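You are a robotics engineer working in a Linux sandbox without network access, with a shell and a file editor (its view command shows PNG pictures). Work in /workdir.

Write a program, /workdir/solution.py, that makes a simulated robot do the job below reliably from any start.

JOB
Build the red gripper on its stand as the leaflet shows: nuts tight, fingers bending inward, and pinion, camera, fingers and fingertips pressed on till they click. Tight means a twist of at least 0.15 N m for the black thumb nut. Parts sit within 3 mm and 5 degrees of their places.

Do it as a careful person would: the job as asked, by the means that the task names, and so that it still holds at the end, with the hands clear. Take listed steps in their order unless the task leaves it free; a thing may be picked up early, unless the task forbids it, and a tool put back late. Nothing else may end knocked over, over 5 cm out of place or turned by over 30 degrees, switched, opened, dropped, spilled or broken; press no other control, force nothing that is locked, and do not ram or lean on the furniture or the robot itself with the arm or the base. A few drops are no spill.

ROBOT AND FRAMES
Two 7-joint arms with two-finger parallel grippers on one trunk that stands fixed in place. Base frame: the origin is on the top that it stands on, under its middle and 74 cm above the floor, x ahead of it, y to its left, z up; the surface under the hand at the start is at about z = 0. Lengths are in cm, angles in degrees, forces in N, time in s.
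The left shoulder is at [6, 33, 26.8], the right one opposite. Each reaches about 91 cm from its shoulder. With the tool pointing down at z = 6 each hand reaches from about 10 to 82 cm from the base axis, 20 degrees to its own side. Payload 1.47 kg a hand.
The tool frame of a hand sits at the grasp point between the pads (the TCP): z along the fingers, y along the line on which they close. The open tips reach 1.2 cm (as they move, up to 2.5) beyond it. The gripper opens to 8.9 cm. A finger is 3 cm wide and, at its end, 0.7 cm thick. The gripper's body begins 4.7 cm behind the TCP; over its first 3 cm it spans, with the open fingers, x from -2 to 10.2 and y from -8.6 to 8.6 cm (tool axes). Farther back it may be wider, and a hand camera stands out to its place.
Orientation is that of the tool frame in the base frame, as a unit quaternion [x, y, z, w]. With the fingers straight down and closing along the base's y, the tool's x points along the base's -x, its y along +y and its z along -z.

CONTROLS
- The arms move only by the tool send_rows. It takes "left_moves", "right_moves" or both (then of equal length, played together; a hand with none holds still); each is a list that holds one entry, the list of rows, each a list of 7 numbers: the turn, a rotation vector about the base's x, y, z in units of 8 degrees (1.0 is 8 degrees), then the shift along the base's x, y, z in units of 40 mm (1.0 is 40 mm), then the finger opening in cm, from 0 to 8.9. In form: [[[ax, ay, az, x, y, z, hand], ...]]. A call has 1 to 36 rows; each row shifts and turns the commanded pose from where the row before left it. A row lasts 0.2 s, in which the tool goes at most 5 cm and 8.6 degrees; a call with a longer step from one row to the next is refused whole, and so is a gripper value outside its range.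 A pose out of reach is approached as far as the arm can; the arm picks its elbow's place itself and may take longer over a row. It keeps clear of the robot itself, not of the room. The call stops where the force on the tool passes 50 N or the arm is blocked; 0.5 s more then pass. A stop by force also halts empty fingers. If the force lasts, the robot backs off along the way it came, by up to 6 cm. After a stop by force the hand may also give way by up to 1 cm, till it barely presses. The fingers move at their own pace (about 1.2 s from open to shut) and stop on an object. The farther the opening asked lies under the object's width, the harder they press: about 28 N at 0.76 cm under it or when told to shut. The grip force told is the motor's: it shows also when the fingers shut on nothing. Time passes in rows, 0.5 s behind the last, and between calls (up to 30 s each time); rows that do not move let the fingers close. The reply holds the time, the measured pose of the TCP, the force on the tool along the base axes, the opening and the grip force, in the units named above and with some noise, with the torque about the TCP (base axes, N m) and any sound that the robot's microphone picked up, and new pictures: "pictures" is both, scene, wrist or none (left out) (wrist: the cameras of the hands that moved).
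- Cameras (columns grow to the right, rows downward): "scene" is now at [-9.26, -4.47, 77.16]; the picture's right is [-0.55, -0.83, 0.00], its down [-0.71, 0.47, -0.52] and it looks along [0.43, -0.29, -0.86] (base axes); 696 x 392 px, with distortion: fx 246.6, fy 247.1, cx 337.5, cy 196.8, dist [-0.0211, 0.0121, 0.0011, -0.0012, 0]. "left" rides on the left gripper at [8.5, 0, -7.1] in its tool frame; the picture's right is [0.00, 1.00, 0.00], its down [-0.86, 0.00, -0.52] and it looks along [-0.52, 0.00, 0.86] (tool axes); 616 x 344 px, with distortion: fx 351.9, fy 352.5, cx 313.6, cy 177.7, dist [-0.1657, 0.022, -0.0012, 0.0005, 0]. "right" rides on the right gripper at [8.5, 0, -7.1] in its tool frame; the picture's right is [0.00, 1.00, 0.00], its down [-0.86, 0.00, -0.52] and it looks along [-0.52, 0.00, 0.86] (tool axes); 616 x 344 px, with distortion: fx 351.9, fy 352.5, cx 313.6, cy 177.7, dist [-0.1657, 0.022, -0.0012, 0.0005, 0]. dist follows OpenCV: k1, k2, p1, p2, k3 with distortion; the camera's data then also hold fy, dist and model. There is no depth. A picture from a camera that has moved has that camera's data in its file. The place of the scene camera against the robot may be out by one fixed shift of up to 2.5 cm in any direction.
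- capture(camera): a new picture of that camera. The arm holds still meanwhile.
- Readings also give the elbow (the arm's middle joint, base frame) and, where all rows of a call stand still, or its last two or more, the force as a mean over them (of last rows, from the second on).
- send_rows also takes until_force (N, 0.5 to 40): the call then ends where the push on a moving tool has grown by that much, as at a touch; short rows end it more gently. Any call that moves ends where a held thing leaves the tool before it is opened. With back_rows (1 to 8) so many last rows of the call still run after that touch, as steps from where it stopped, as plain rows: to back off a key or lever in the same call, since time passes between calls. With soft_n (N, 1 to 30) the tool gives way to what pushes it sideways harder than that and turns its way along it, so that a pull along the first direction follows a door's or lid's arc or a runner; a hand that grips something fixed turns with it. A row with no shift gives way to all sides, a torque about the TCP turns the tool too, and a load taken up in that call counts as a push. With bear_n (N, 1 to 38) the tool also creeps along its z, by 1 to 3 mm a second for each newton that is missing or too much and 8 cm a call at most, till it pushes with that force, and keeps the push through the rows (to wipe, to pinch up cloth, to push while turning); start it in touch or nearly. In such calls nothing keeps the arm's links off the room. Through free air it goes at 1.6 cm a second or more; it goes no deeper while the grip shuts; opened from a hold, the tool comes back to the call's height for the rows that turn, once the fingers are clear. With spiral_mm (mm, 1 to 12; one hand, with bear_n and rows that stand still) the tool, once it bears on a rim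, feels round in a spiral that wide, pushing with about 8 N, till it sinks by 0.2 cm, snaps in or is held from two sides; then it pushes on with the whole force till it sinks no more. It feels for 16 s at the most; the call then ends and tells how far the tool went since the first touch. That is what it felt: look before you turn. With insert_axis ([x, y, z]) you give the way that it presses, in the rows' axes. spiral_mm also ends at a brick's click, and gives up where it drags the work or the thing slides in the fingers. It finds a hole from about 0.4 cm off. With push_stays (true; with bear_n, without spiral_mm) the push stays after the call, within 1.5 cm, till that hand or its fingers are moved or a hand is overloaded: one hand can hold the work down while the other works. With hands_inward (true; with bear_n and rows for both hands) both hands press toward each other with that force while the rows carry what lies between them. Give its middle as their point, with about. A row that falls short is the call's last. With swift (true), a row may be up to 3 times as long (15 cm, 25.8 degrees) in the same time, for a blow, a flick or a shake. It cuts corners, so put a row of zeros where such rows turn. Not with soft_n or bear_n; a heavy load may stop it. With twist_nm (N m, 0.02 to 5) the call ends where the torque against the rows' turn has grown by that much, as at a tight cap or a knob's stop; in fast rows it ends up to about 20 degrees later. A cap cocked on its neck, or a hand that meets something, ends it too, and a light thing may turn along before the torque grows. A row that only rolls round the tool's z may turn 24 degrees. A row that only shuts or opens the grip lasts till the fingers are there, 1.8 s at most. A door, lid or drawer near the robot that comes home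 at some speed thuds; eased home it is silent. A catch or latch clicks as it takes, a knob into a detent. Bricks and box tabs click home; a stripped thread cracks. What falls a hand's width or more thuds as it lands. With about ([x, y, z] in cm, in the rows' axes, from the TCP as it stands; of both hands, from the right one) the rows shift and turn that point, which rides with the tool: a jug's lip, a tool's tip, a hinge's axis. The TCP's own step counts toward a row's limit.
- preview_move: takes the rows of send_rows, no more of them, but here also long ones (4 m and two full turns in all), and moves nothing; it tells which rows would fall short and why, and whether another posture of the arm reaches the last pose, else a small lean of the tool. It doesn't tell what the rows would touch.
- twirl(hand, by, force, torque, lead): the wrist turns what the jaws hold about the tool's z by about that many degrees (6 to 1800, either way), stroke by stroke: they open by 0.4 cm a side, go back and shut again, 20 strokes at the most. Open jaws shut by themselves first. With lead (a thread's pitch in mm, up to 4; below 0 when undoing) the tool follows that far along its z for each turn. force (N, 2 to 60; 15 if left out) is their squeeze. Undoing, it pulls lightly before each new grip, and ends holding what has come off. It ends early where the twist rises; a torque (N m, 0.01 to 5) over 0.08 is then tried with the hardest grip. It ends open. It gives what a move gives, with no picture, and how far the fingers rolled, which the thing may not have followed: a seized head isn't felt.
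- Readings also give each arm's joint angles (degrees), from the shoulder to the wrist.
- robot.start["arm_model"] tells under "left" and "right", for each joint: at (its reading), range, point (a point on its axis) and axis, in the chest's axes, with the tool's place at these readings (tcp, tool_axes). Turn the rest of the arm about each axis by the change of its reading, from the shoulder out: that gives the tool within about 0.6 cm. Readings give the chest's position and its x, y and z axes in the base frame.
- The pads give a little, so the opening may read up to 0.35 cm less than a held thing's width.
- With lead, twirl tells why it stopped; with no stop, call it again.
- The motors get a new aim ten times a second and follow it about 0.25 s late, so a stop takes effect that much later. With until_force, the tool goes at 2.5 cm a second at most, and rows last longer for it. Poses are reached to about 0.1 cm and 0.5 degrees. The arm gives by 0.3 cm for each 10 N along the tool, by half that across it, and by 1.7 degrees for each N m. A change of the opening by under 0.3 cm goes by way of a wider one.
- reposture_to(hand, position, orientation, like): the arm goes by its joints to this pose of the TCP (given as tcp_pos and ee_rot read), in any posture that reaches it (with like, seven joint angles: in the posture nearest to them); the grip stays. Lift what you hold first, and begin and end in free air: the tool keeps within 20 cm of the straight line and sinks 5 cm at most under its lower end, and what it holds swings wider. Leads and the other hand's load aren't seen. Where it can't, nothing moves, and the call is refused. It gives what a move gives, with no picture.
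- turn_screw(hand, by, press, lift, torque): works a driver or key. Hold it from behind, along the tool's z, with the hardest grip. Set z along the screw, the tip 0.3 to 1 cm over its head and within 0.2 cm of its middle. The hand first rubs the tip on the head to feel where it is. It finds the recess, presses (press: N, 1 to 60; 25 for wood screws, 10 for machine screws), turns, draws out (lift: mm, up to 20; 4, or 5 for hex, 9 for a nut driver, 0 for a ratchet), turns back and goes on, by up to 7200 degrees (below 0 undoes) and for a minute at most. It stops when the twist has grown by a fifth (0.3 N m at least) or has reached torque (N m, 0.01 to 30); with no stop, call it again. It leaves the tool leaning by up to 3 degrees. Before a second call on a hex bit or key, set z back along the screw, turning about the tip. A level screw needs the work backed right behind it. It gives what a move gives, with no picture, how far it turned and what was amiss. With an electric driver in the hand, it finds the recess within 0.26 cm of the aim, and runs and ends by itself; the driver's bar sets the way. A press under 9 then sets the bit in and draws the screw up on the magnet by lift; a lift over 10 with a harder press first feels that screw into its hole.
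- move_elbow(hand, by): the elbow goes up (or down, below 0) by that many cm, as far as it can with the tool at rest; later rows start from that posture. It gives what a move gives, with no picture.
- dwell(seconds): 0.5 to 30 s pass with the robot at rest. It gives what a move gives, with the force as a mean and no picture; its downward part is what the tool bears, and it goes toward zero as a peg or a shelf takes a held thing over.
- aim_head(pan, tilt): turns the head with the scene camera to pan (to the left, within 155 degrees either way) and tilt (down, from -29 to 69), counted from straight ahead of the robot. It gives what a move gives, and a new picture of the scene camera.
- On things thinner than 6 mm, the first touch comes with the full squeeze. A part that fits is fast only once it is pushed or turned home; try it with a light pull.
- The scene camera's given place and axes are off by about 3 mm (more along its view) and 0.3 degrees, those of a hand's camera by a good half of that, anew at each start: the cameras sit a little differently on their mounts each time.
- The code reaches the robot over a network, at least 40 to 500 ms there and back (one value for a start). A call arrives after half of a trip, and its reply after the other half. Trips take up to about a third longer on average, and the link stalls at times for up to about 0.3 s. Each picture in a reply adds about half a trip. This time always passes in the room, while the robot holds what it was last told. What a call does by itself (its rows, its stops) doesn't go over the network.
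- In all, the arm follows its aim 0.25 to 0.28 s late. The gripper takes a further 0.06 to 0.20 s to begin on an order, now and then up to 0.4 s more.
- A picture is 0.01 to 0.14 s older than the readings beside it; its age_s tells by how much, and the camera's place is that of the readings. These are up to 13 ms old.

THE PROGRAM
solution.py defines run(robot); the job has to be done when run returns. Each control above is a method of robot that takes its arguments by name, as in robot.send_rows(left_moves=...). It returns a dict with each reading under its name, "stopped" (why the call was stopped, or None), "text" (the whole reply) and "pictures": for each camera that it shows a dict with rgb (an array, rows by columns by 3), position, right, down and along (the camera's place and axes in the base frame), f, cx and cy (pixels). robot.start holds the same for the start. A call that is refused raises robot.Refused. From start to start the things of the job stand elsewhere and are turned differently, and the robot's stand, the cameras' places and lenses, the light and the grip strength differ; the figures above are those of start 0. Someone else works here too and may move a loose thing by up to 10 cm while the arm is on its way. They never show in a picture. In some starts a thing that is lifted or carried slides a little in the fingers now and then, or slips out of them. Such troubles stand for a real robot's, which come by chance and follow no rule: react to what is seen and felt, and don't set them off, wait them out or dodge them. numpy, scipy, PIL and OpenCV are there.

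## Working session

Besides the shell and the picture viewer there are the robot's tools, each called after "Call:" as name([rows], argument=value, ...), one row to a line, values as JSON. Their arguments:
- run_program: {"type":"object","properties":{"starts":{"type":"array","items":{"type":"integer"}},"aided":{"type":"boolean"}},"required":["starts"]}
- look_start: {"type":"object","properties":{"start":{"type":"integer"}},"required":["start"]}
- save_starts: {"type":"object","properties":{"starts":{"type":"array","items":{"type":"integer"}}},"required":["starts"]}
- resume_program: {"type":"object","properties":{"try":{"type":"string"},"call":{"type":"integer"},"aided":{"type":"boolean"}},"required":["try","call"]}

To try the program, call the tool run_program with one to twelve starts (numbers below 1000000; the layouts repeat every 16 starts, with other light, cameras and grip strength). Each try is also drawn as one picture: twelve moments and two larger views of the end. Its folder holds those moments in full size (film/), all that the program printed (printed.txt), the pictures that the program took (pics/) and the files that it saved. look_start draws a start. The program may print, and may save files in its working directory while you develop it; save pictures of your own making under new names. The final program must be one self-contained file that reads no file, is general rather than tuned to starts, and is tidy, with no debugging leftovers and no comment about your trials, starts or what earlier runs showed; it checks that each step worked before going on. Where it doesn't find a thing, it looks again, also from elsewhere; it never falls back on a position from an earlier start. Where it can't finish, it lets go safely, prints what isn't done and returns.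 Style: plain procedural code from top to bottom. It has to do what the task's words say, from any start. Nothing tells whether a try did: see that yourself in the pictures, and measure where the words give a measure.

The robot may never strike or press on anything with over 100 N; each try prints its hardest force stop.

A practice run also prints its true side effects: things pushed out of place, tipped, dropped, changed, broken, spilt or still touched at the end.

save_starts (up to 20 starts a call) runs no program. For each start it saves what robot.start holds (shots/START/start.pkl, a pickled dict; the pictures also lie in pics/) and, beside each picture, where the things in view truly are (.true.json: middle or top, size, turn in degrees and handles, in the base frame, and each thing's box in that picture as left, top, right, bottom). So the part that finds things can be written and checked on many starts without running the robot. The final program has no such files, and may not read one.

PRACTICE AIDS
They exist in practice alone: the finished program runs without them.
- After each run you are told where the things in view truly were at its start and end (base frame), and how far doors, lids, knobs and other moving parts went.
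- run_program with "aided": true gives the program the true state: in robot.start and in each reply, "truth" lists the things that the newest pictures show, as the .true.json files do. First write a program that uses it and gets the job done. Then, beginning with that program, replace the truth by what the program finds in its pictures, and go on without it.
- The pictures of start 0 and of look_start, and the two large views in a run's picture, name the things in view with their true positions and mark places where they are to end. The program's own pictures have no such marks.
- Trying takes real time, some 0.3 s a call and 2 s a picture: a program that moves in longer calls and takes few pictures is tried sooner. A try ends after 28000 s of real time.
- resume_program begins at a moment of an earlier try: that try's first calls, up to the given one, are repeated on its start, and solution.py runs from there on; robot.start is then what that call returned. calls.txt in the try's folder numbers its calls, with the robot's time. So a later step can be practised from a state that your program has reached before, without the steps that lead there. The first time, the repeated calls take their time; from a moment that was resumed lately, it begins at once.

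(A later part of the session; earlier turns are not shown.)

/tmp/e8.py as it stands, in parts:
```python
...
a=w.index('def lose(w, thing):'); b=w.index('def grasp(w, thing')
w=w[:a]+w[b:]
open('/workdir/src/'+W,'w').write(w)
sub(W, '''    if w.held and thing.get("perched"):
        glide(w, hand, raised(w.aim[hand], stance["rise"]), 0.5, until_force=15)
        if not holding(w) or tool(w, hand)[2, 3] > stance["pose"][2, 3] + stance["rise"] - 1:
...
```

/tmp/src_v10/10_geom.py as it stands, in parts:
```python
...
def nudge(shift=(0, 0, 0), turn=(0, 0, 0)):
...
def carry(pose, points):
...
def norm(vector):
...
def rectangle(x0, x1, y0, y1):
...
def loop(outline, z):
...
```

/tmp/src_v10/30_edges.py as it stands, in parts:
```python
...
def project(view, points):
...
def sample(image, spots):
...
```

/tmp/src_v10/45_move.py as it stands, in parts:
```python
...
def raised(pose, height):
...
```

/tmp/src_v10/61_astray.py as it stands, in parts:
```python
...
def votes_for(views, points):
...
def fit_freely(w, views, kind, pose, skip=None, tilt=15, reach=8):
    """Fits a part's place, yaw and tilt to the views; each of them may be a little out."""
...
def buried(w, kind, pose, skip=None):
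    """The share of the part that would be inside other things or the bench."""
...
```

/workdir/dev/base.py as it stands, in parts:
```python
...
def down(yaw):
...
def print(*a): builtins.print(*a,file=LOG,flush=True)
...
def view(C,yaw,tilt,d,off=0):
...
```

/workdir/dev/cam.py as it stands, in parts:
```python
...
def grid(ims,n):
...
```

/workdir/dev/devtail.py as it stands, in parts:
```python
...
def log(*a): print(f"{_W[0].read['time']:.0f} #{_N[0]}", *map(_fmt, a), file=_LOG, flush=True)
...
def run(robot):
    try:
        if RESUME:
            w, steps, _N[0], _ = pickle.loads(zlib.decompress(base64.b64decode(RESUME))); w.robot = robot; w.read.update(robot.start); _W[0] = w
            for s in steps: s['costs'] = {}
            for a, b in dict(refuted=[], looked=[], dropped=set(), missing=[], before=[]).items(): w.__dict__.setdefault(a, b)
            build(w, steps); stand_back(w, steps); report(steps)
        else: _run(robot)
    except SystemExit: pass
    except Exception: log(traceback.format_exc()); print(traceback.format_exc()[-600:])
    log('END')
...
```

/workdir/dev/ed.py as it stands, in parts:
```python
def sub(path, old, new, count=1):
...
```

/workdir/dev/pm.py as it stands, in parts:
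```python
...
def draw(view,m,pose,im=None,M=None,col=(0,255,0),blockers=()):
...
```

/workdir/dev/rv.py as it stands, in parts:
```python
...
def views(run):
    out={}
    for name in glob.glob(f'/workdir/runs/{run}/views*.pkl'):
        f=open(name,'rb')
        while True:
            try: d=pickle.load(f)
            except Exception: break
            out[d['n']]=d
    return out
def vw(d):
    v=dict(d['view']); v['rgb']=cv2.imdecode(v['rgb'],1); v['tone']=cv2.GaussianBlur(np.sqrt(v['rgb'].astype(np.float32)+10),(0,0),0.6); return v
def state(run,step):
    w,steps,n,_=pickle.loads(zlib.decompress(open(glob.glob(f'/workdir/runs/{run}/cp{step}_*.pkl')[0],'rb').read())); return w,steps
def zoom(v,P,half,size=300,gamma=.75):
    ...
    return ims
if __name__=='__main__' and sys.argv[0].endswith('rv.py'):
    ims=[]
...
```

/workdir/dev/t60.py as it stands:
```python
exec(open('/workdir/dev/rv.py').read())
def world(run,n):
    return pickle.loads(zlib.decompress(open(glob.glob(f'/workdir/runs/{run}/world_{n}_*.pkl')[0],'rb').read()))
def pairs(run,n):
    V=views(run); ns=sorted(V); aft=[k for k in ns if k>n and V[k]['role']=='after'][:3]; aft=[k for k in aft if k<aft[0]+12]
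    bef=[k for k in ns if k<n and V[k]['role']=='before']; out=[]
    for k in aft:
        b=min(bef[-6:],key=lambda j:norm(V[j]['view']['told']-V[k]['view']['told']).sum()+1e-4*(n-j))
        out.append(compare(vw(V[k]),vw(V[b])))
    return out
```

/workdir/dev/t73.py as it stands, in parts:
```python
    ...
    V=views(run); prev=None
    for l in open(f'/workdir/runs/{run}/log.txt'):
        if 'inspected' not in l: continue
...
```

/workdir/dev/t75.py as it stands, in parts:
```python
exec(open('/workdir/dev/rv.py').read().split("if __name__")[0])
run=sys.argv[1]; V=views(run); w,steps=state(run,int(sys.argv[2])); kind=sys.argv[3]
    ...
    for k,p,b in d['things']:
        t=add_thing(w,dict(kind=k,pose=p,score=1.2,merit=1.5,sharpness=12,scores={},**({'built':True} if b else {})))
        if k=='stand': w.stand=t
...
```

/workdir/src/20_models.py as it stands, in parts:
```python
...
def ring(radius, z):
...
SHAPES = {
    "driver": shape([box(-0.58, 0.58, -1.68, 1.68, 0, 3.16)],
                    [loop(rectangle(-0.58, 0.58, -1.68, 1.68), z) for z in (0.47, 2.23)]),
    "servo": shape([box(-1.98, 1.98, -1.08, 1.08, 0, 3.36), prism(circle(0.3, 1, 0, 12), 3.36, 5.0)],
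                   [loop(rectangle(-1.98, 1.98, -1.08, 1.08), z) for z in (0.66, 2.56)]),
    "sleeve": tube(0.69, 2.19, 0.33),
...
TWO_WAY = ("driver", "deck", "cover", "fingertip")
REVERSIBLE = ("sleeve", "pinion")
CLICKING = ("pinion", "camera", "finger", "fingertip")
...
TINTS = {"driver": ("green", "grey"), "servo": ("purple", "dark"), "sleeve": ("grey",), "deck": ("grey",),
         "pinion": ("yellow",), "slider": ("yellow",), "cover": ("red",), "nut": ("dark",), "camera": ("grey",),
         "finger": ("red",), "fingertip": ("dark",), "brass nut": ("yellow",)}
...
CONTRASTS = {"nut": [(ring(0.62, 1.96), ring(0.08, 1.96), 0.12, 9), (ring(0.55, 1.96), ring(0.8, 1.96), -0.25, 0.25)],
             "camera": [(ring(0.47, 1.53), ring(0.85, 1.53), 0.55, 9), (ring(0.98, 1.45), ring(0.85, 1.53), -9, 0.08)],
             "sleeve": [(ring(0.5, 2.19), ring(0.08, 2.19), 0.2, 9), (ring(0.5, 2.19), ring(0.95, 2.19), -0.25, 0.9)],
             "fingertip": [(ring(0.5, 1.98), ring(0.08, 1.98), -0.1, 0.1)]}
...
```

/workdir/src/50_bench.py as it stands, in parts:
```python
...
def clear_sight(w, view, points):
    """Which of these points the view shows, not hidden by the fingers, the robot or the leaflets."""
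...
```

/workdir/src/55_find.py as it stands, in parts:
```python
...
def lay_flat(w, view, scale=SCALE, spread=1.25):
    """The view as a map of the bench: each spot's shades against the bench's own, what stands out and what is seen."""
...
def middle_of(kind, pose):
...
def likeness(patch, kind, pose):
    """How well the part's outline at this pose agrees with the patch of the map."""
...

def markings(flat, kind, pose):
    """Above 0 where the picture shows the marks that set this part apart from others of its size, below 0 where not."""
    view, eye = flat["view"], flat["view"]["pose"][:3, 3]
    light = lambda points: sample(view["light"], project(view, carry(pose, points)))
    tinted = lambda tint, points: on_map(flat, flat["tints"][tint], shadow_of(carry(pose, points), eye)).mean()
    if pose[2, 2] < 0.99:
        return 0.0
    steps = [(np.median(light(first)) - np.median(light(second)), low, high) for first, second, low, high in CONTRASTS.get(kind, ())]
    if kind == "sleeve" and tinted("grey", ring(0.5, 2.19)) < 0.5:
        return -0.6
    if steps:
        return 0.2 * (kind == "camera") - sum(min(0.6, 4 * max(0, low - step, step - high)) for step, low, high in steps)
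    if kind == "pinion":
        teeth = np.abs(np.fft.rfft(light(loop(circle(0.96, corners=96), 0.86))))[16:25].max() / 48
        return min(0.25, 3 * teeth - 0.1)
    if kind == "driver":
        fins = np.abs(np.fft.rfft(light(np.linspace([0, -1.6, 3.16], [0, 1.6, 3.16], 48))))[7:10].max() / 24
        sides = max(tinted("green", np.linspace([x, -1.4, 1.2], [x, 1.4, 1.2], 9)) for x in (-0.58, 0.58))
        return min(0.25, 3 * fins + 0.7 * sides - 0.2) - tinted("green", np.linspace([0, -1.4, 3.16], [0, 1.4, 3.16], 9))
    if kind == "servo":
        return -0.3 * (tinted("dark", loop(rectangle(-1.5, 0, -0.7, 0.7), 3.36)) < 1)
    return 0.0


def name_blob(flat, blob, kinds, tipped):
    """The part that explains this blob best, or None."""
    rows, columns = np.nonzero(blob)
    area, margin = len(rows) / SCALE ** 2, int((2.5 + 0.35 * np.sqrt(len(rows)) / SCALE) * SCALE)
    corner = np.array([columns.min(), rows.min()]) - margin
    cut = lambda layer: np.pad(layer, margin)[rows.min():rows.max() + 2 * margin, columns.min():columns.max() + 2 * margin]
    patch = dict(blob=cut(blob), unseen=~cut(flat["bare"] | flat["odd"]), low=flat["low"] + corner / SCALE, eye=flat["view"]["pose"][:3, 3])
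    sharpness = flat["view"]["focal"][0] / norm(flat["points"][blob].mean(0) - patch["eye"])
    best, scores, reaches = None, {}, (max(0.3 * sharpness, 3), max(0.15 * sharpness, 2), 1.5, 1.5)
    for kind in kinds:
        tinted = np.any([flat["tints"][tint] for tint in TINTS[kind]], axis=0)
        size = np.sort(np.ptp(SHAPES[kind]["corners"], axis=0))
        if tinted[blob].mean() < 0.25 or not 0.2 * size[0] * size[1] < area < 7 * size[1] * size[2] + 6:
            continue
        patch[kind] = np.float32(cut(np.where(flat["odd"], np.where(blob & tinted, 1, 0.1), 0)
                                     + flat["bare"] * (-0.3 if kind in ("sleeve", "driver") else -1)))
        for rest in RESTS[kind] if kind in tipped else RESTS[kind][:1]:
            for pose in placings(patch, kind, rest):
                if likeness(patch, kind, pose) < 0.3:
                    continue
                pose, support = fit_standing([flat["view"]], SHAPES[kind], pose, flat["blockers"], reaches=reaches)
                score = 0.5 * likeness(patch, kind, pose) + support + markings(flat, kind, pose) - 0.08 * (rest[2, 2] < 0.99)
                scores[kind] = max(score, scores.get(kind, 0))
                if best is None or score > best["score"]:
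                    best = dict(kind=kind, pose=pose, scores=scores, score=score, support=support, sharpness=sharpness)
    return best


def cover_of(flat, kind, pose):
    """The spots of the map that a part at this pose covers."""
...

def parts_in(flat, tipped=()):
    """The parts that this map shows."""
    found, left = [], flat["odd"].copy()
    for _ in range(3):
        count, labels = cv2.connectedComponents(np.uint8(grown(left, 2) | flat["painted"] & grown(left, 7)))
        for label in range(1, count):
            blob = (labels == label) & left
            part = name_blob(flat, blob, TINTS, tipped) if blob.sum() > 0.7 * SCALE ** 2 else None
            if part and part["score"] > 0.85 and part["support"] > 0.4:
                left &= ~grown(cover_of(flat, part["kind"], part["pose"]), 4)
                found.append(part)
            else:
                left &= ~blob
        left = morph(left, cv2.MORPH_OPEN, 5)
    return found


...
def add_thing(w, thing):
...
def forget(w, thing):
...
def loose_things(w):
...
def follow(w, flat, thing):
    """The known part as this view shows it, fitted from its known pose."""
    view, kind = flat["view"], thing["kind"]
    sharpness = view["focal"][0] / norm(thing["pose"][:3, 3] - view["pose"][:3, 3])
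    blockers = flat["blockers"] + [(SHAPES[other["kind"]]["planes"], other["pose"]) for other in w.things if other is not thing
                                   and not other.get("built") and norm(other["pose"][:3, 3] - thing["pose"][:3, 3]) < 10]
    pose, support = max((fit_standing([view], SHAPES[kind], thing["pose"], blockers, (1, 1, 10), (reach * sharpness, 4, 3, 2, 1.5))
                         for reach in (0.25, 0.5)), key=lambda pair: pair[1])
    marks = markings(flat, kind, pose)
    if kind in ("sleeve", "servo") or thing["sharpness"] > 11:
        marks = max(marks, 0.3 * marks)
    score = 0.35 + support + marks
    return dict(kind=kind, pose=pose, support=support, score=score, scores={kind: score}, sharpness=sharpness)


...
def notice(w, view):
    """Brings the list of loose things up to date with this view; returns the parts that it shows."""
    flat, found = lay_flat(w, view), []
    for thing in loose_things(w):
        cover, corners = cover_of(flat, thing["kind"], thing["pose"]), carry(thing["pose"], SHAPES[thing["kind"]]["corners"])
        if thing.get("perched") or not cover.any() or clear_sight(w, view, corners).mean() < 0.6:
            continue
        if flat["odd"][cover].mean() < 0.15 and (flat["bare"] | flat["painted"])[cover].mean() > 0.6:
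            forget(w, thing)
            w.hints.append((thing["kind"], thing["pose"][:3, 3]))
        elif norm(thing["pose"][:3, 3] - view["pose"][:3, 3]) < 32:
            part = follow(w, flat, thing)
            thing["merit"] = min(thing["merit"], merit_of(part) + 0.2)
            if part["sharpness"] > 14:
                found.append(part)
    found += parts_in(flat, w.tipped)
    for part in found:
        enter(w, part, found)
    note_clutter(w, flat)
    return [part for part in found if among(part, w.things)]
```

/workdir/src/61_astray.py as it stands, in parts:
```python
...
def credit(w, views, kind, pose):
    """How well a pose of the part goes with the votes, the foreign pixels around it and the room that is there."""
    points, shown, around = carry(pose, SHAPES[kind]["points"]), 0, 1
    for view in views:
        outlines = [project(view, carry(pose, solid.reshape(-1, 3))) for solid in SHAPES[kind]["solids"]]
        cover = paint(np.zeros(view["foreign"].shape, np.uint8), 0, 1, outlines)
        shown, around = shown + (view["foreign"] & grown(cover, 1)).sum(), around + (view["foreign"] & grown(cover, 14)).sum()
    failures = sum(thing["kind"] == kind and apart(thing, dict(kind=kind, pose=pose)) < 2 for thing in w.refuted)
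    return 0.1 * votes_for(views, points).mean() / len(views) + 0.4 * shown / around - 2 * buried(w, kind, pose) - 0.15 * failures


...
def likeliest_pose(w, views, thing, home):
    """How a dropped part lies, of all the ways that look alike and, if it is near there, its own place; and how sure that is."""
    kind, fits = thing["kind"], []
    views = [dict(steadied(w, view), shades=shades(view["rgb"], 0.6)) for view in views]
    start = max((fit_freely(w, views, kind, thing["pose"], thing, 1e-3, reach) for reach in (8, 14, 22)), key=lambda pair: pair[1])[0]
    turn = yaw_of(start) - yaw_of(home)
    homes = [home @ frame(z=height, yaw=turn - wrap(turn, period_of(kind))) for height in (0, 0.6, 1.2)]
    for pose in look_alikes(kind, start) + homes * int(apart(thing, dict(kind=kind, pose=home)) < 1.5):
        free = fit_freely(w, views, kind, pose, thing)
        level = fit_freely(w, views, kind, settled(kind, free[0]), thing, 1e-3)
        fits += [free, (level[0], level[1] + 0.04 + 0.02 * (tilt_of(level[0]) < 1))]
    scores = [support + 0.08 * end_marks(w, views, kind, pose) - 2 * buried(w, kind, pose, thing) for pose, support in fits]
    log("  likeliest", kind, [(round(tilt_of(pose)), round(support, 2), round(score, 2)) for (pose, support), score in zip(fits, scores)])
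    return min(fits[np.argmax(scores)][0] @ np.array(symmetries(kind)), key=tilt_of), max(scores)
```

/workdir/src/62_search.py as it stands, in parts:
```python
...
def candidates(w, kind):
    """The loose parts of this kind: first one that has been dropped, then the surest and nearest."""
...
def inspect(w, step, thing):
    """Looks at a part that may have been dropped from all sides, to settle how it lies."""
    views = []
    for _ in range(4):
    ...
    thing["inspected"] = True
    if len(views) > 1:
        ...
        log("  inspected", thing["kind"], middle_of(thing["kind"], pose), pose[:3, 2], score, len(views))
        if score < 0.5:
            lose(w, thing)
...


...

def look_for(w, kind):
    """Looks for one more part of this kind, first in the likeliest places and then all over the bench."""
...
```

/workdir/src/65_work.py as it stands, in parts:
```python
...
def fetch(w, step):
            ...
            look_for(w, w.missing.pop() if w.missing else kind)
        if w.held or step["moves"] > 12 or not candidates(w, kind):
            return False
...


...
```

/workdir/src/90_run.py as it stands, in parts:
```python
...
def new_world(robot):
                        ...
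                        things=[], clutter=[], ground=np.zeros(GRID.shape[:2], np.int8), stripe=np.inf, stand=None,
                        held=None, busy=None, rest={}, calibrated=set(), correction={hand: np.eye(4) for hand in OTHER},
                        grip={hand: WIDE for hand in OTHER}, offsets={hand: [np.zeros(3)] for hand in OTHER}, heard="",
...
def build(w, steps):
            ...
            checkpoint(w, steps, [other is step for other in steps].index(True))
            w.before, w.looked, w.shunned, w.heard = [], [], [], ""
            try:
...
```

View /workdir/v/a.png

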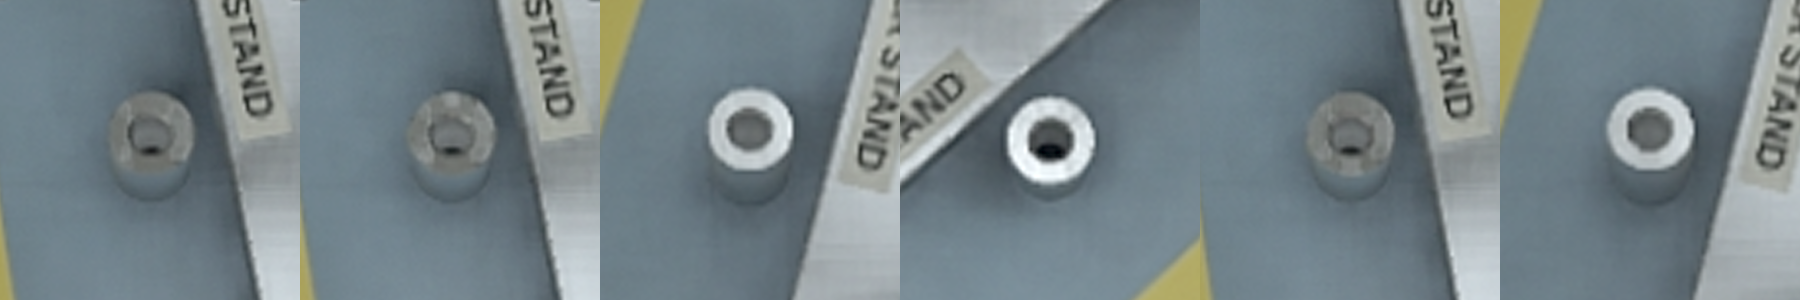

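```bash
cd /workdir && cat > dev/t76.py <<'EOF'
# close looks that were turned down: replay
exec(open('/workdir/dev/rv.py').read().split("if __name__")[0])
import re,os
ims=[]
for run in sorted(os.path.basename(p) for pat in sys.argv[1:] for p in glob.glob('/workdir/runs/'+pat)):
    L=open(f'/workdir/runs/{run}/log.txt').read().split('\n'); ev=[]; step=0
    for l in L:
        m=re.search(r'=== STEP (\d+)',l)
        if m: step=int(m[1])
        m=re.search(r'#\d+ fetch ([a-z]+) \w+ \[ *([-\d.]+) +([-\d.]+) *\] ([\d.]+) ([\d.]+)',l)
        if m: last=(m[1],float(m[2]),float(m[3]),float(m[5]))
        if 'seen ()' in l: ev.append((int(l.split()[1][1:]),step,last))
    if not ev: continue
    V=views(run)
    for n,step,(kind,x,y,sc) in ev[:9]:
        w,steps=state(run,step); d=V[n]; v=vw(d); w.things=[]
        for k,p,b in d['things']:
            t=add_thing(w,dict(kind=k,pose=p,score=1.2,merit=1.5,sharpness=12,scores={},**({'built':True} if b else {})))
            if k=='stand': w.stand=t
        flat=lay_flat(w,v); t=min(loose_things(w),key=lambda t:norm(t['pose'][:2,3]-[x,y]))
        cover,corners=cover_of(flat,kind,t['pose']),carry(t['pose'],SHAPES[kind]['corners']); p=follow(w,flat,t)
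        light=lambda pts: sample(v['light'],project(v,carry(p['pose'],pts)))
        print(len(ims),run[:3],run[9:],n,kind,sc,'sight %.2f odd %.2f bare %.2f sharp %.0f sup %.2f sc %.2f'%(clear_sight(w,v,corners).mean(),flat['odd'][cover].mean(),flat['bare'][cover].mean(),p['sharpness'],p['support'],p['score']),np.array([np.median(light(a))-np.median(light(b)) for a,b,_,_ in CONTRASTS.get(kind,())]).round(2))
        im=zoom(v,t['pose'][:3,3]+[0,0,1.1],3,160)[0]; cv2.putText(im,f'{len(ims)} {kind}',(3,14),0,.5,(0,0,255),1); ims.append(im)
cv2.imwrite('/workdir/v/a.png',grid(ims,10))
EOF
python3 dev/t76.py '022_*' '023_start2[68]' '023_start3*' '031_*' 2>&1 | grep -v Warn
```

```text
0 022 16 322 nut 1.13 sight 1.00 odd 0.00 bare 0.89 sharp 19 sup 0.10 sc 0.31 [ 0. -0.]
1 022 17 272 nut 1.243 sight 1.00 odd 0.00 bare 1.00 sharp 17 sup 0.01 sc 0.21 [-0.01  0.  ]
2 022 21 147 sleeve 1.185 sight 1.00 odd 0.00 bare 1.00 sharp 19 sup 0.01 sc 0.18 [ 0.   -0.01]
3 022 22 74 servo 1.058 sight 1.00 odd 0.92 bare 0.08 sharp 17 sup 0.65 sc 0.91 []
4 022 22 82 servo 0.97 sight 1.00 odd 0.91 bare 0.09 sharp 17 sup 0.65 sc 0.91 []
5 022 22 93 servo 0.964 sight 1.00 odd 0.90 bare 0.07 sharp 18 sup 0.73 sc 0.99 []
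6 022 24 111 sleeve 1.24 sight 1.00 odd 0.00 bare 1.00 sharp 18 sup 0.01 sc 0.18 [-0.  0.]
7 022 27 289 slider 1.141 sight 1.00 odd 0.04 bare 0.96 sharp 18 sup 0.07 sc 0.42 []
8 022 30 221 slider 1.211 sight 0.92 odd 0.00 bare 1.00 sharp 17 sup 0.01 sc 0.36 []
9 022 31 149 sleeve 1.055 sight 1.00 odd 0.00 bare 1.00 sharp 18 sup 0.01 sc 0.18 [ 0.01 -0.02]
10 023 26 125 sleeve 1.122 sight 1.00 odd 0.00 bare 1.00 sharp 18 sup 0.01 sc 0.18 [-0.01 -0.01]
11 023 26 129 sleeve 1.101 sight 1.00 odd 0.74 bare 0.26 sharp 18 sup 0.31 sc 0.66 [ 0.55 -0.12]
12 023 26 180 sleeve 1.3 sight 1.00 odd 0.49 bare 0.51 sharp 18 sup 0.23 sc 0.22 [-0.02 -0.45]
13 023 26 184 sleeve 1.0 sight 1.00 odd 0.55 bare 0.45 sharp 15 sup 0.28 sc 0.43 [ 0.06 -0.27]
14 023 34 62 driver 1.3 sight 1.00 odd 0.54 bare 0.46 sharp 17 sup 0.41 sc 1.01 []
15 023 37 140 sleeve 1.096 sight 1.00 odd 0.00 bare 1.00 sharp 18 sup 0.01 sc 0.18 [-0.01  0.  ]
16 023 38 162 sleeve 1.204 sight 1.00 odd 0.00 bare 1.00 sharp 18 sup 0.01 sc 0.18 [-0.  0.]
17 031 212 206 deck 0.947 sight 0.50 odd 0.63 bare 0.01 sharp 18 sup 0.57 sc 0.92 []
18 031 212 221 deck 0.843 sight 0.50 odd 0.63 bare 0.02 sharp 18 sup 0.58 sc 0.93 []
19 031 212 238 deck 0.808 sight 0.50 odd 0.63 bare 0.01 sharp 18 sup 0.58 sc 0.93 []
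20 031 213 436 camera 1.359 sight 1.00 odd 0.00 bare 0.44 sharp 18 sup 0.07 sc 0.30 [ 0.01 -0.01]
21 031 214 136 sleeve 1.187 sight 1.00 odd 0.00 bare 1.00 sharp 18 sup 0.01 sc 0.18 [0.01 0.  ]
22 031 214 186 sleeve 1.134 sight 1.00 odd 0.11 bare 0.63 sharp 16 sup 0.70 sc 1.05 [0.88 0.58]
23 031 214 200 sleeve 1.125 sight 1.00 odd 0.81 bare 0.19 sharp 18 sup 0.49 sc 0.66 [ 1.24 -0.73]
24 031 214 202 sleeve 1.118 sight 1.00 odd 0.82 bare 0.18 sharp 19 sup 0.47 sc 0.64 [ 1.26 -0.76]
25 031 214 205 sleeve 1.096 sight 1.00 odd 0.80 bare 0.20 sharp 16 sup 0.53 sc 0.70 [1.19 0.37]
26 031 214 208 sleeve 1.006 sight 1.00 odd 0.86 bare 0.14 sharp 18 sup 0.51 sc 0.68 [ 1.39 -0.86]
27 031 214 211 sleeve 1.003 sight 1.00 odd 0.85 bare 0.15 sharp 18 sup 0.36 sc 0.53 [-0.56 -0.84]
28 031 214 215 sleeve 0.896 sight 1.00 odd 0.86 bare 0.14 sharp 17 sup 0.39 sc 0.56 [ 0.79 -0.73]
29 031 214 218 sleeve 0.825 sight 1.00 odd 0.78 bare 0.22 sharp 16 sup 0.65 sc 0.82 [1.19 0.39]
30 031 218 110 sleeve 1.214 sight 1.00 odd 0.73 bare 0.27 sharp 17 sup 0.56 sc 0.79 [0.1  0.33]
31 031 218 152 sleeve 1.083 sight 1.00 odd 0.00 bare 1.00 sharp 18 sup 0.01 sc 0.18 [0.   0.01]
32 031 218 178 sleeve 0.914 sight 1.00 odd 0.69 bare 0.31 sharp 17 sup 0.54 sc 0.77 [0.1  0.34]
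33 031 218 184 sleeve 0.968 sight 1.00 odd 0.78 bare 0.17 sharp 15 sup 0.78 sc 0.97 [1.36 1.03]
34 031 218 235 sleeve 0.828 sight 1.00 odd 0.69 bare 0.31 sharp 17 sup 0.64 sc 0.84 [0.08 0.29]
35 031 218 297 sleeve 0.863 sight 1.00 odd 0.22 bare 0.46 sharp 18 sup 0.62 sc 0.97 [0.89 0.52]
36 031 219 129 sleeve 1.262 sight 1.00 odd 0.00 bare 1.00 sharp 19 sup 0.01 sc 0.18 [0.   0.01]
```

View /workdir/v/a.png

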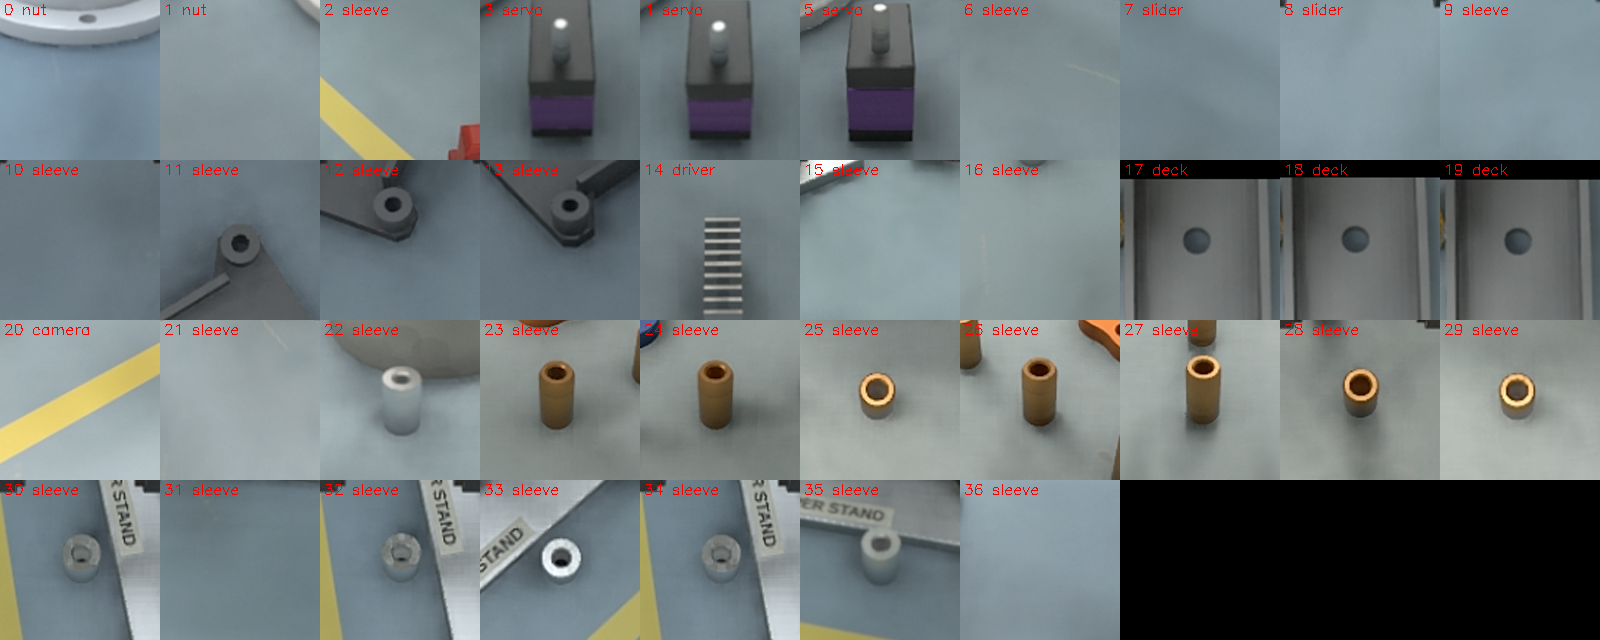

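```bash
cd /workdir && cat > /tmp/e3.py <<'EOF'
exec(open('/workdir/dev/ed.py').read())
F='55_find.py'
sub(F,'''    if kind == "sleeve" and tinted("grey", ring(0.5, 2.19)) < 0.5:
        return -0.6
    if steps:
        return 0.2 * (kind == "camera") - sum(min(0.6, 4 * max(0, low - step, step - high)) for step, low, high in steps)
''','''    if kind == "sleeve" and tinted("grey", ring(0.5, 2.19)) < 0.5:
        return -0.7
    if steps:
        misses = sum(min(0.6, 4 * max(0, low - step, step - high)) for step, low, high in steps)
        return 0.2 * (kind == "camera") - trust * misses
''')
sub(F,'''def markings(flat, kind, pose):
    """Above 0 where the picture shows the marks that set this part apart from others of its size, below 0 where not."""''',
'''def markings(flat, kind, pose, trust=1.0):
    """Above 0 where the picture shows the marks that set this part apart from others of its size, below 0 where not.

    Glare can spoil the marks; trust tells how much it counts that they are missing."""''')
sub(F,'''        return min(0.25, 3 * teeth - 0.1)
''','''        return np.clip(3 * teeth - 0.1, -0.1 * trust, 0.25)
''')
sub(F,'''        return min(0.25, 3 * fins + 0.7 * sides - 0.2) - tinted("green", np.linspace([0, -1.4, 3.16], [0, 1.4, 3.16], 9))
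''','''        top = tinted("green", np.linspace([0, -1.4, 3.16], [0, 1.4, 3.16], 9))
        return np.clip(3 * fins + 0.7 * sides - 0.2, -0.2 * trust, 0.25) - trust * top
''')
sub(F,'''        return -0.3 * (tinted("dark", loop(rectangle(-1.5, 0, -0.7, 0.7), 3.36)) < 1)''','''        return -0.3 * trust * (tinted("dark", loop(rectangle(-1.5, 0, -0.7, 0.7), 3.36)) < 1)''')
sub(F,'''    marks = markings(flat, kind, pose)
    if kind in ("sleeve", "servo") or thing["sharpness"] > 11:
        marks = max(marks, 0.3 * marks)
    score = 0.35 + support + marks
''','''    trust = 0.12 if kind == "sleeve" else 0.3 if kind == "servo" or thing["sharpness"] > 11 else 1
    score = 0.35 + support + markings(flat, kind, pose, trust) + favour(w, kind)
''')
sub(F,'''def name_blob(flat, blob, kinds, tipped):''','''def favour(w, kind):
    """The benefit of the doubt for a kind of part that a whole search has failed to find."""
    return 0.2 * (kind == w.favoured)


def name_blob(w, flat, blob):''')
sub(F,'''    for kind in kinds:
        tinted = np''','''    for kind in TINTS:
        tinted = np''')
sub(F,'RESTS[kind] if kind in tipped else','RESTS[kind] if kind in w.tipped else')
sub(F,'''                score = 0.5 * likeness(patch, kind, pose) + support + markings(flat, kind, pose) - 0.08 * (rest[2, 2] < 0.99)
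''','''                score = (0.5 * likeness(patch, kind, pose) + support + markings(flat, kind, pose) + favour(w, kind)
                         - 0.08 * (rest[2, 2] < 0.99))
''')
sub(F,'def parts_in(flat, tipped=()):','def parts_in(w, flat):')
sub(F,'name_blob(flat, blob, TINTS, tipped)','name_blob(w, flat, blob)')
sub(F,'parts_in(flat, w.tipped)','parts_in(w, flat)')
sub(F,'''clear_sight(w, view, corners).mean() < 0.6:
            continue
        if flat["odd"][cover].mean() < 0.15 and (flat["bare"] | flat["painted"])[cover].mean() > 0.6:
            forget(w, thing)
            w.hints.append((thing["kind"], thing["pose"][:3, 3]))
        elif norm(thing["pose"][:3, 3] - view["pose"][:3, 3]) < 32:
            part = follow(w, flat, thing)
''','''sight < (0.45 if thing["kind"] in PLATES else 0.6):
            continue
        part = follow(w, flat, thing) if norm(thing["pose"][:3, 3] - view["pose"][:3, 3]) < 32 else None
        bare = flat["odd"][cover].mean() < 0.15 and (flat["bare"] | flat["painted"])[cover].mean() > 0.6
        if bare and not (part and part["support"] > 0.45):
            forget(w, thing)
            w.hints.append((thing["kind"], thing["pose"][:3, 3]))
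        elif part:
''')
sub(F,'''        cover, corners = cover_of(flat, thing["kind"], thing["pose"]), carry(thing["pose"], SHAPES[thing["kind"]]["corners"])
''','''        cover = cover_of(flat, thing["kind"], thing["pose"])
        sight = clear_sight(w, view, carry(thing["pose"], SHAPES[thing["kind"]]["corners"])).mean()
''')
sub('20_models.py','''REVERSIBLE =''','''PLATES = ("deck", "cover")
REVERSIBLE =''')
A='61_astray.py'
sub(A,'''    return 0.1 * votes_for(views, points).mean() / len(views) + 0.4 * shown / around - 2 * buried(w, kind, pose) - 0.15 * failures
''','''    return (0.1 * votes_for(views, points).mean() / len(views) + 0.4 * shown / around - 2 * buried(w, kind, pose)
            - 0.15 * failures + favour(w, kind))
''')
sub(A,'''    start = max((fit_freely(w, views, kind, thing["pose"], thing, 1e-3, reach) for reach in (8, 14, 22)), key=lambda pair: pair[1])[0]
''','''    starts = [fit_freely(w, views, kind, thing["pose"], thing, tilt, reach) for tilt in (1e-3, 15) for reach in (8, 14, 22)]
    start = max(starts, key=lambda pair: pair[1])[0]
''')
sub('62_search.py','''        if score < 0.5:''','''        if score + favour(w, thing["kind"]) / 2 < 0.5:''')
sub('62_search.py','''def look_for(w, kind):''','''def think_again(w, kind):
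    """Where a whole search has been in vain: gives up all doubts, and looks anew at what has been turned down."""
    w.hints += [(kind, middle_of(kind, thing["pose"])) for thing in w.refuted if thing["kind"] == kind][::-1]
    w.favoured, w.refuted, w.looked, w.shunned = kind, [], [], []
    w.dropped.add(kind)
    look_for(w, kind)


def look_for(w, kind):''')
sub(W,'''        if w.held or step["moves"] > 12 or not''','''        if not candidates(w, kind) and w.favoured != kind:
            think_again(w, kind)
        if w.held or step["moves"] > 12 or not''')
sub('90_run.py','''w.before, w.looked, w.shunned, w.heard = [], [], [], ""''','''w.before, w.looked, w.shunned, w.heard, w.favoured = [], [], [], "", None''')
sub('90_run.py','''held=None, busy=None, rest={},''','''held=None, busy=None, favoured=None, rest={},''')
EOF
python3 /tmp/e3.py && sed -i 's/def state(run,step):/def state(run,step):\n    w,steps=state0(run,step); w.favoured=None; return w,steps\ndef state0(run,step):/' dev/rv.py && sed -i 's/dict(refuted=\[\], looked/dict(favoured=None, refuted=[], looked/' dev/devtail.py && python3 dev/t76.py '031_*' 2>&1 | grep -v "Warn\|bare 1.00"; cat dev/t73.py
```

```text
0 031 212 206 deck 0.947 sight 0.50 odd 0.63 bare 0.01 sharp 18 sup 0.57 sc 0.92 []
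1 031 212 221 deck 0.843 sight 0.50 odd 0.63 bare 0.02 sharp 18 sup 0.58 sc 0.93 []
2 031 212 238 deck 0.808 sight 0.50 odd 0.63 bare 0.01 sharp 18 sup 0.58 sc 0.93 []
3 031 213 436 camera 1.359 sight 1.00 odd 0.00 bare 0.44 sharp 18 sup 0.07 sc 0.44 [ 0.01 -0.01]
5 031 214 186 sleeve 1.134 sight 1.00 odd 0.11 bare 0.63 sharp 16 sup 0.70 sc 1.05 [0.88 0.58]
6 031 214 200 sleeve 1.125 sight 1.00 odd 0.81 bare 0.19 sharp 18 sup 0.49 sc 0.14 [ 1.24 -0.73]
7 031 214 202 sleeve 1.118 sight 1.00 odd 0.82 bare 0.18 sharp 19 sup 0.47 sc 0.12 [ 1.26 -0.76]
8 031 214 205 sleeve 1.096 sight 1.00 odd 0.80 bare 0.20 sharp 16 sup 0.53 sc 0.18 [1.19 0.37]
9 031 214 208 sleeve 1.006 sight 1.00 odd 0.86 bare 0.14 sharp 18 sup 0.51 sc 0.16 [ 1.39 -0.86]
10 031 214 211 sleeve 1.003 sight 1.00 odd 0.85 bare 0.15 sharp 18 sup 0.36 sc 0.01 [-0.56 -0.84]
11 031 214 215 sleeve 0.896 sight 1.00 odd 0.86 bare 0.14 sharp 17 sup 0.39 sc 0.04 [ 0.79 -0.73]
12 031 214 218 sleeve 0.825 sight 1.00 odd 0.78 bare 0.22 sharp 16 sup 0.65 sc 0.30 [1.19 0.39]
13 031 218 110 sleeve 1.214 sight 1.00 odd 0.73 bare 0.27 sharp 17 sup 0.56 sc 0.86 [0.1  0.33]
15 031 218 178 sleeve 0.914 sight 1.00 odd 0.69 bare 0.31 sharp 17 sup 0.54 sc 0.84 [0.1  0.34]
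16 031 218 184 sleeve 0.968 sight 1.00 odd 0.78 bare 0.17 sharp 15 sup 0.78 sc 1.07 [1.36 1.03]
17 031 218 235 sleeve 0.828 sight 1.00 odd 0.69 bare 0.31 sharp 17 sup 0.64 sc 0.93 [0.08 0.29]
18 031 218 297 sleeve 0.863 sight 1.00 odd 0.22 bare 0.46 sharp 18 sup 0.62 sc 0.97 [0.89 0.52]
# re-run every logged inspection: t73.py run... 
exec(open('/workdir/dev/t60.py').read())
import re,os
def log(*a):
    if a[0]=='  likeliest': print('      ',[tuple(float(x) for x in t) for t in a[2]][:8])
for run in sys.argv[1:]:
    V=views(run); prev=None
    for l in open(f'/workdir/runs/{run}/log.txt'):
        if 'inspected' not in l: continue
        f=l.replace('[',' ').replace(']',' ').split(); n=int(f[1][1:]); kind=f[3]; P=np.array(f[4:7],float); c=int(f[-1])
        if os.environ.get('K') and kind not in os.environ['K']: continue
        ns=[k for k in sorted(V) if k<=n][-c:]; d=V[ns[-1]]; vs=[vw(V[k]) for k in ns]
        w=fake(0); w.things=[]; w.fixed=[]; w.refuted=[]
        for k,p,b in d['things']: add_thing(w,dict(kind=k,pose=p,built=b))
        w.stand=[t for t in w.things if t['kind']=='stand'][0]
        own=min([t for t in w.things if t['kind']==kind and not t['built']],key=lambda t:norm(middle_of(kind,t['pose'])-P))
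        print(run,n,kind,'was',f[7:11]); p,s=likeliest_pose(w,vs,own,frame(99))
        print('   now',middle_of(kind,p),p[:3,2],round(s,2),'marks',[round(float(end_marks(w,[dict(steadied(w,v),shades=shades(v['rgb'],.6))],kind,p)),2) for v in vs])
```

```bash
cd /workdir && sed -i 's/w.refuted=\[\]$/w.refuted=[]; w.favoured=None/' dev/t73.py && timeout 250 python3 dev/t73.py 031_start212 2>&1 | tail -8; cat > dev/t77.py <<'EOF'
# accepted close looks: margins
exec(open('/workdir/dev/rv.py').read().split("if __name__")[0])
import re,os,collections
R=collections.defaultdict(list)
for run in sorted(os.path.basename(p) for pat in sys.argv[1:] for p in glob.glob('/workdir/runs/'+pat)):
    ev=[]; step=0
    for l in open(f'/workdir/runs/{run}/log.txt'):
        m=re.search(r'=== STEP (\d+)',l)
        if m: step=int(m[1])
        m=re.search(r'#\d+ fetch ([a-z]+) \w+ \[ *([-\d.]+) +([-\d.]+) *\] ([\d.]+) ([\d.]+)',l)
        if m: last=(m[1],float(m[2]),float(m[3]),float(m[5]))
        m=re.search(r'seen \(\(\[.*\] ([\d.]+) ([\d.]+)',l)
        if m: R[last[0]].append((float(m[1]),float(m[2])))
for k,v in R.items(): v=np.array(v); print(k,len(v),'score',np.sort(v[:,0])[:5],'support',np.sort(v[:,1])[:5],np.median(v,0))
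EOF
python3 dev/t77.py '031_*'
```

```text
031_start212 284 deck was ['0.', '-0.', '1.', '0.485']
       [(179.0, 0.37, 0.37), (180.0, 0.36, 0.36), (0.0, 0.43, 0.43), (0.0, 0.49, 0.49)]
   now [33.807 66.307  0.93 ] [ 0. -0.  1.] 0.49 marks [0.0, 0.0, 0.0, 0.0]
driver 12 score [1.263 1.266 1.307 1.378 1.392] support [0.663 0.666 0.681 0.707 0.744] [1.401 0.768]
servo 16 score [1.068 1.086 1.111 1.117 1.125] support [0.684 0.718 0.718 0.721 0.729] [1.171 0.74 ]
sleeve 55 score [0.907 0.921 0.945 0.951 0.973] support [0.548 0.557 0.571 0.601 0.601] [1.147 0.725]
deck 11 score [1.157 1.159 1.168 1.185 1.208] support [0.687 0.69  0.702 0.712 0.751] [1.216 0.753]
pinion 12 score [1.164 1.165 1.22  1.23  1.235] support [0.465 0.471 0.506 0.517 0.556] [1.27  0.561]
slider 23 score [1.045 1.12  1.123 1.131 1.152] support [0.674 0.683 0.716 0.717 0.721] [1.212 0.764]
cover 10 score [1.277 1.293 1.293 1.301 1.315] support [0.835 0.855 0.858 0.868 0.874] [1.318 0.875]
nut 52 score [1.007 1.035 1.054 1.055 1.062] support [0.657 0.657 0.685 0.699 0.703] [1.175 0.762]
camera 13 score [1.225 1.326 1.355 1.359 1.368] support [0.576 0.684 0.713 0.72  0.723] [1.374 0.726]
finger 24 score [1.055 1.058 1.07  1.072 1.074] support [0.635 0.638 0.638 0.645 0.656] [1.133 0.718]
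fingertip 27 score [1.12  1.126 1.135 1.139 1.159] support [0.699 0.716 0.735 0.74  0.745] [1.211 0.789]
```

```bash
cd /workdir && cat > /tmp/t.py <<'EOF'
exec(open('/workdir/dev/rv.py').read().split("if __name__")[0])
V=views('031_start212'); ns=[276,279,281,284]; d=V[284]; vs=[vw(V[k]) for k in ns]
w,_=state('031_start212',6); w.things=[]
for k,p,b in d['things']: add_thing(w,dict(kind=k,pose=p,built=b))
w.stand=[t for t in w.things if t['kind']=='stand'][0]
own=[t for t in w.things if t['kind']=='deck'][0]; print(middle_of('deck',own['pose']))
for tilt in (1e-3,15):
  for reach in (8,14,22):
    p,s=fit_freely(w,vs,'deck',own['pose'],own,tilt,reach); print(tilt,reach,middle_of('deck',p),p[:3,2],s)
for dz,ty in product((0,.4),(-3,3)):
    p,s=fit_freely(w,vs,'deck',raised(own['pose'],dz)@nudge(turn=(0,ty,0)),own,15,8); print(dz,ty,middle_of('deck',p),p[:3,2],s)
    if dz==.4: best=p if ty==-3 or s>bs else best; bs=s
ims=[draw(v,SHAPES['deck'],best,v['rgb'][:,:,::-1].copy(),r=6)[::-1,::-1] for v in vs]
cv2.imwrite('/workdir/v/a.png',grid(ims,2))
EOF
python3 /tmp/t.py
```

```text
[33.889 66.127  0.79 ]
0.001 8 [33.821 66.301  0.801] [ 0. -0. -1.] 0.3171341783220906
0.001 14 [33.767 66.333  0.859] [ 0. -0. -1.] 0.31862811963657933
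0.001 22 [33.75  66.359  0.871] [ 0. -0. -1.] 0.32023759118469924
15 8 [33.808 66.295  0.758] [ 0.008 -0.015 -1.   ] 0.3686301629155761
15 14 [33.789 66.346  0.942] [ 0.022  0.019 -1.   ] 0.3335207431059392
15 22 [33.779 66.361  0.946] [ 0.022  0.024 -0.999] 0.34421299004347056
0 -3 [33.806 66.297  0.756] [ 0.007 -0.017 -1.   ] 0.36864501546627815
0 3 [33.817 66.356  0.931] [-0.041  0.038 -0.998] 0.3885942314241075
0.4 -3 [33.827 66.253  0.989] [ 0.006 -0.042 -0.999] 0.31199710023111177
0.4 3 [33.8   66.382  1.068] [ 0.032  0.069 -0.997] 0.43286720237653237
```

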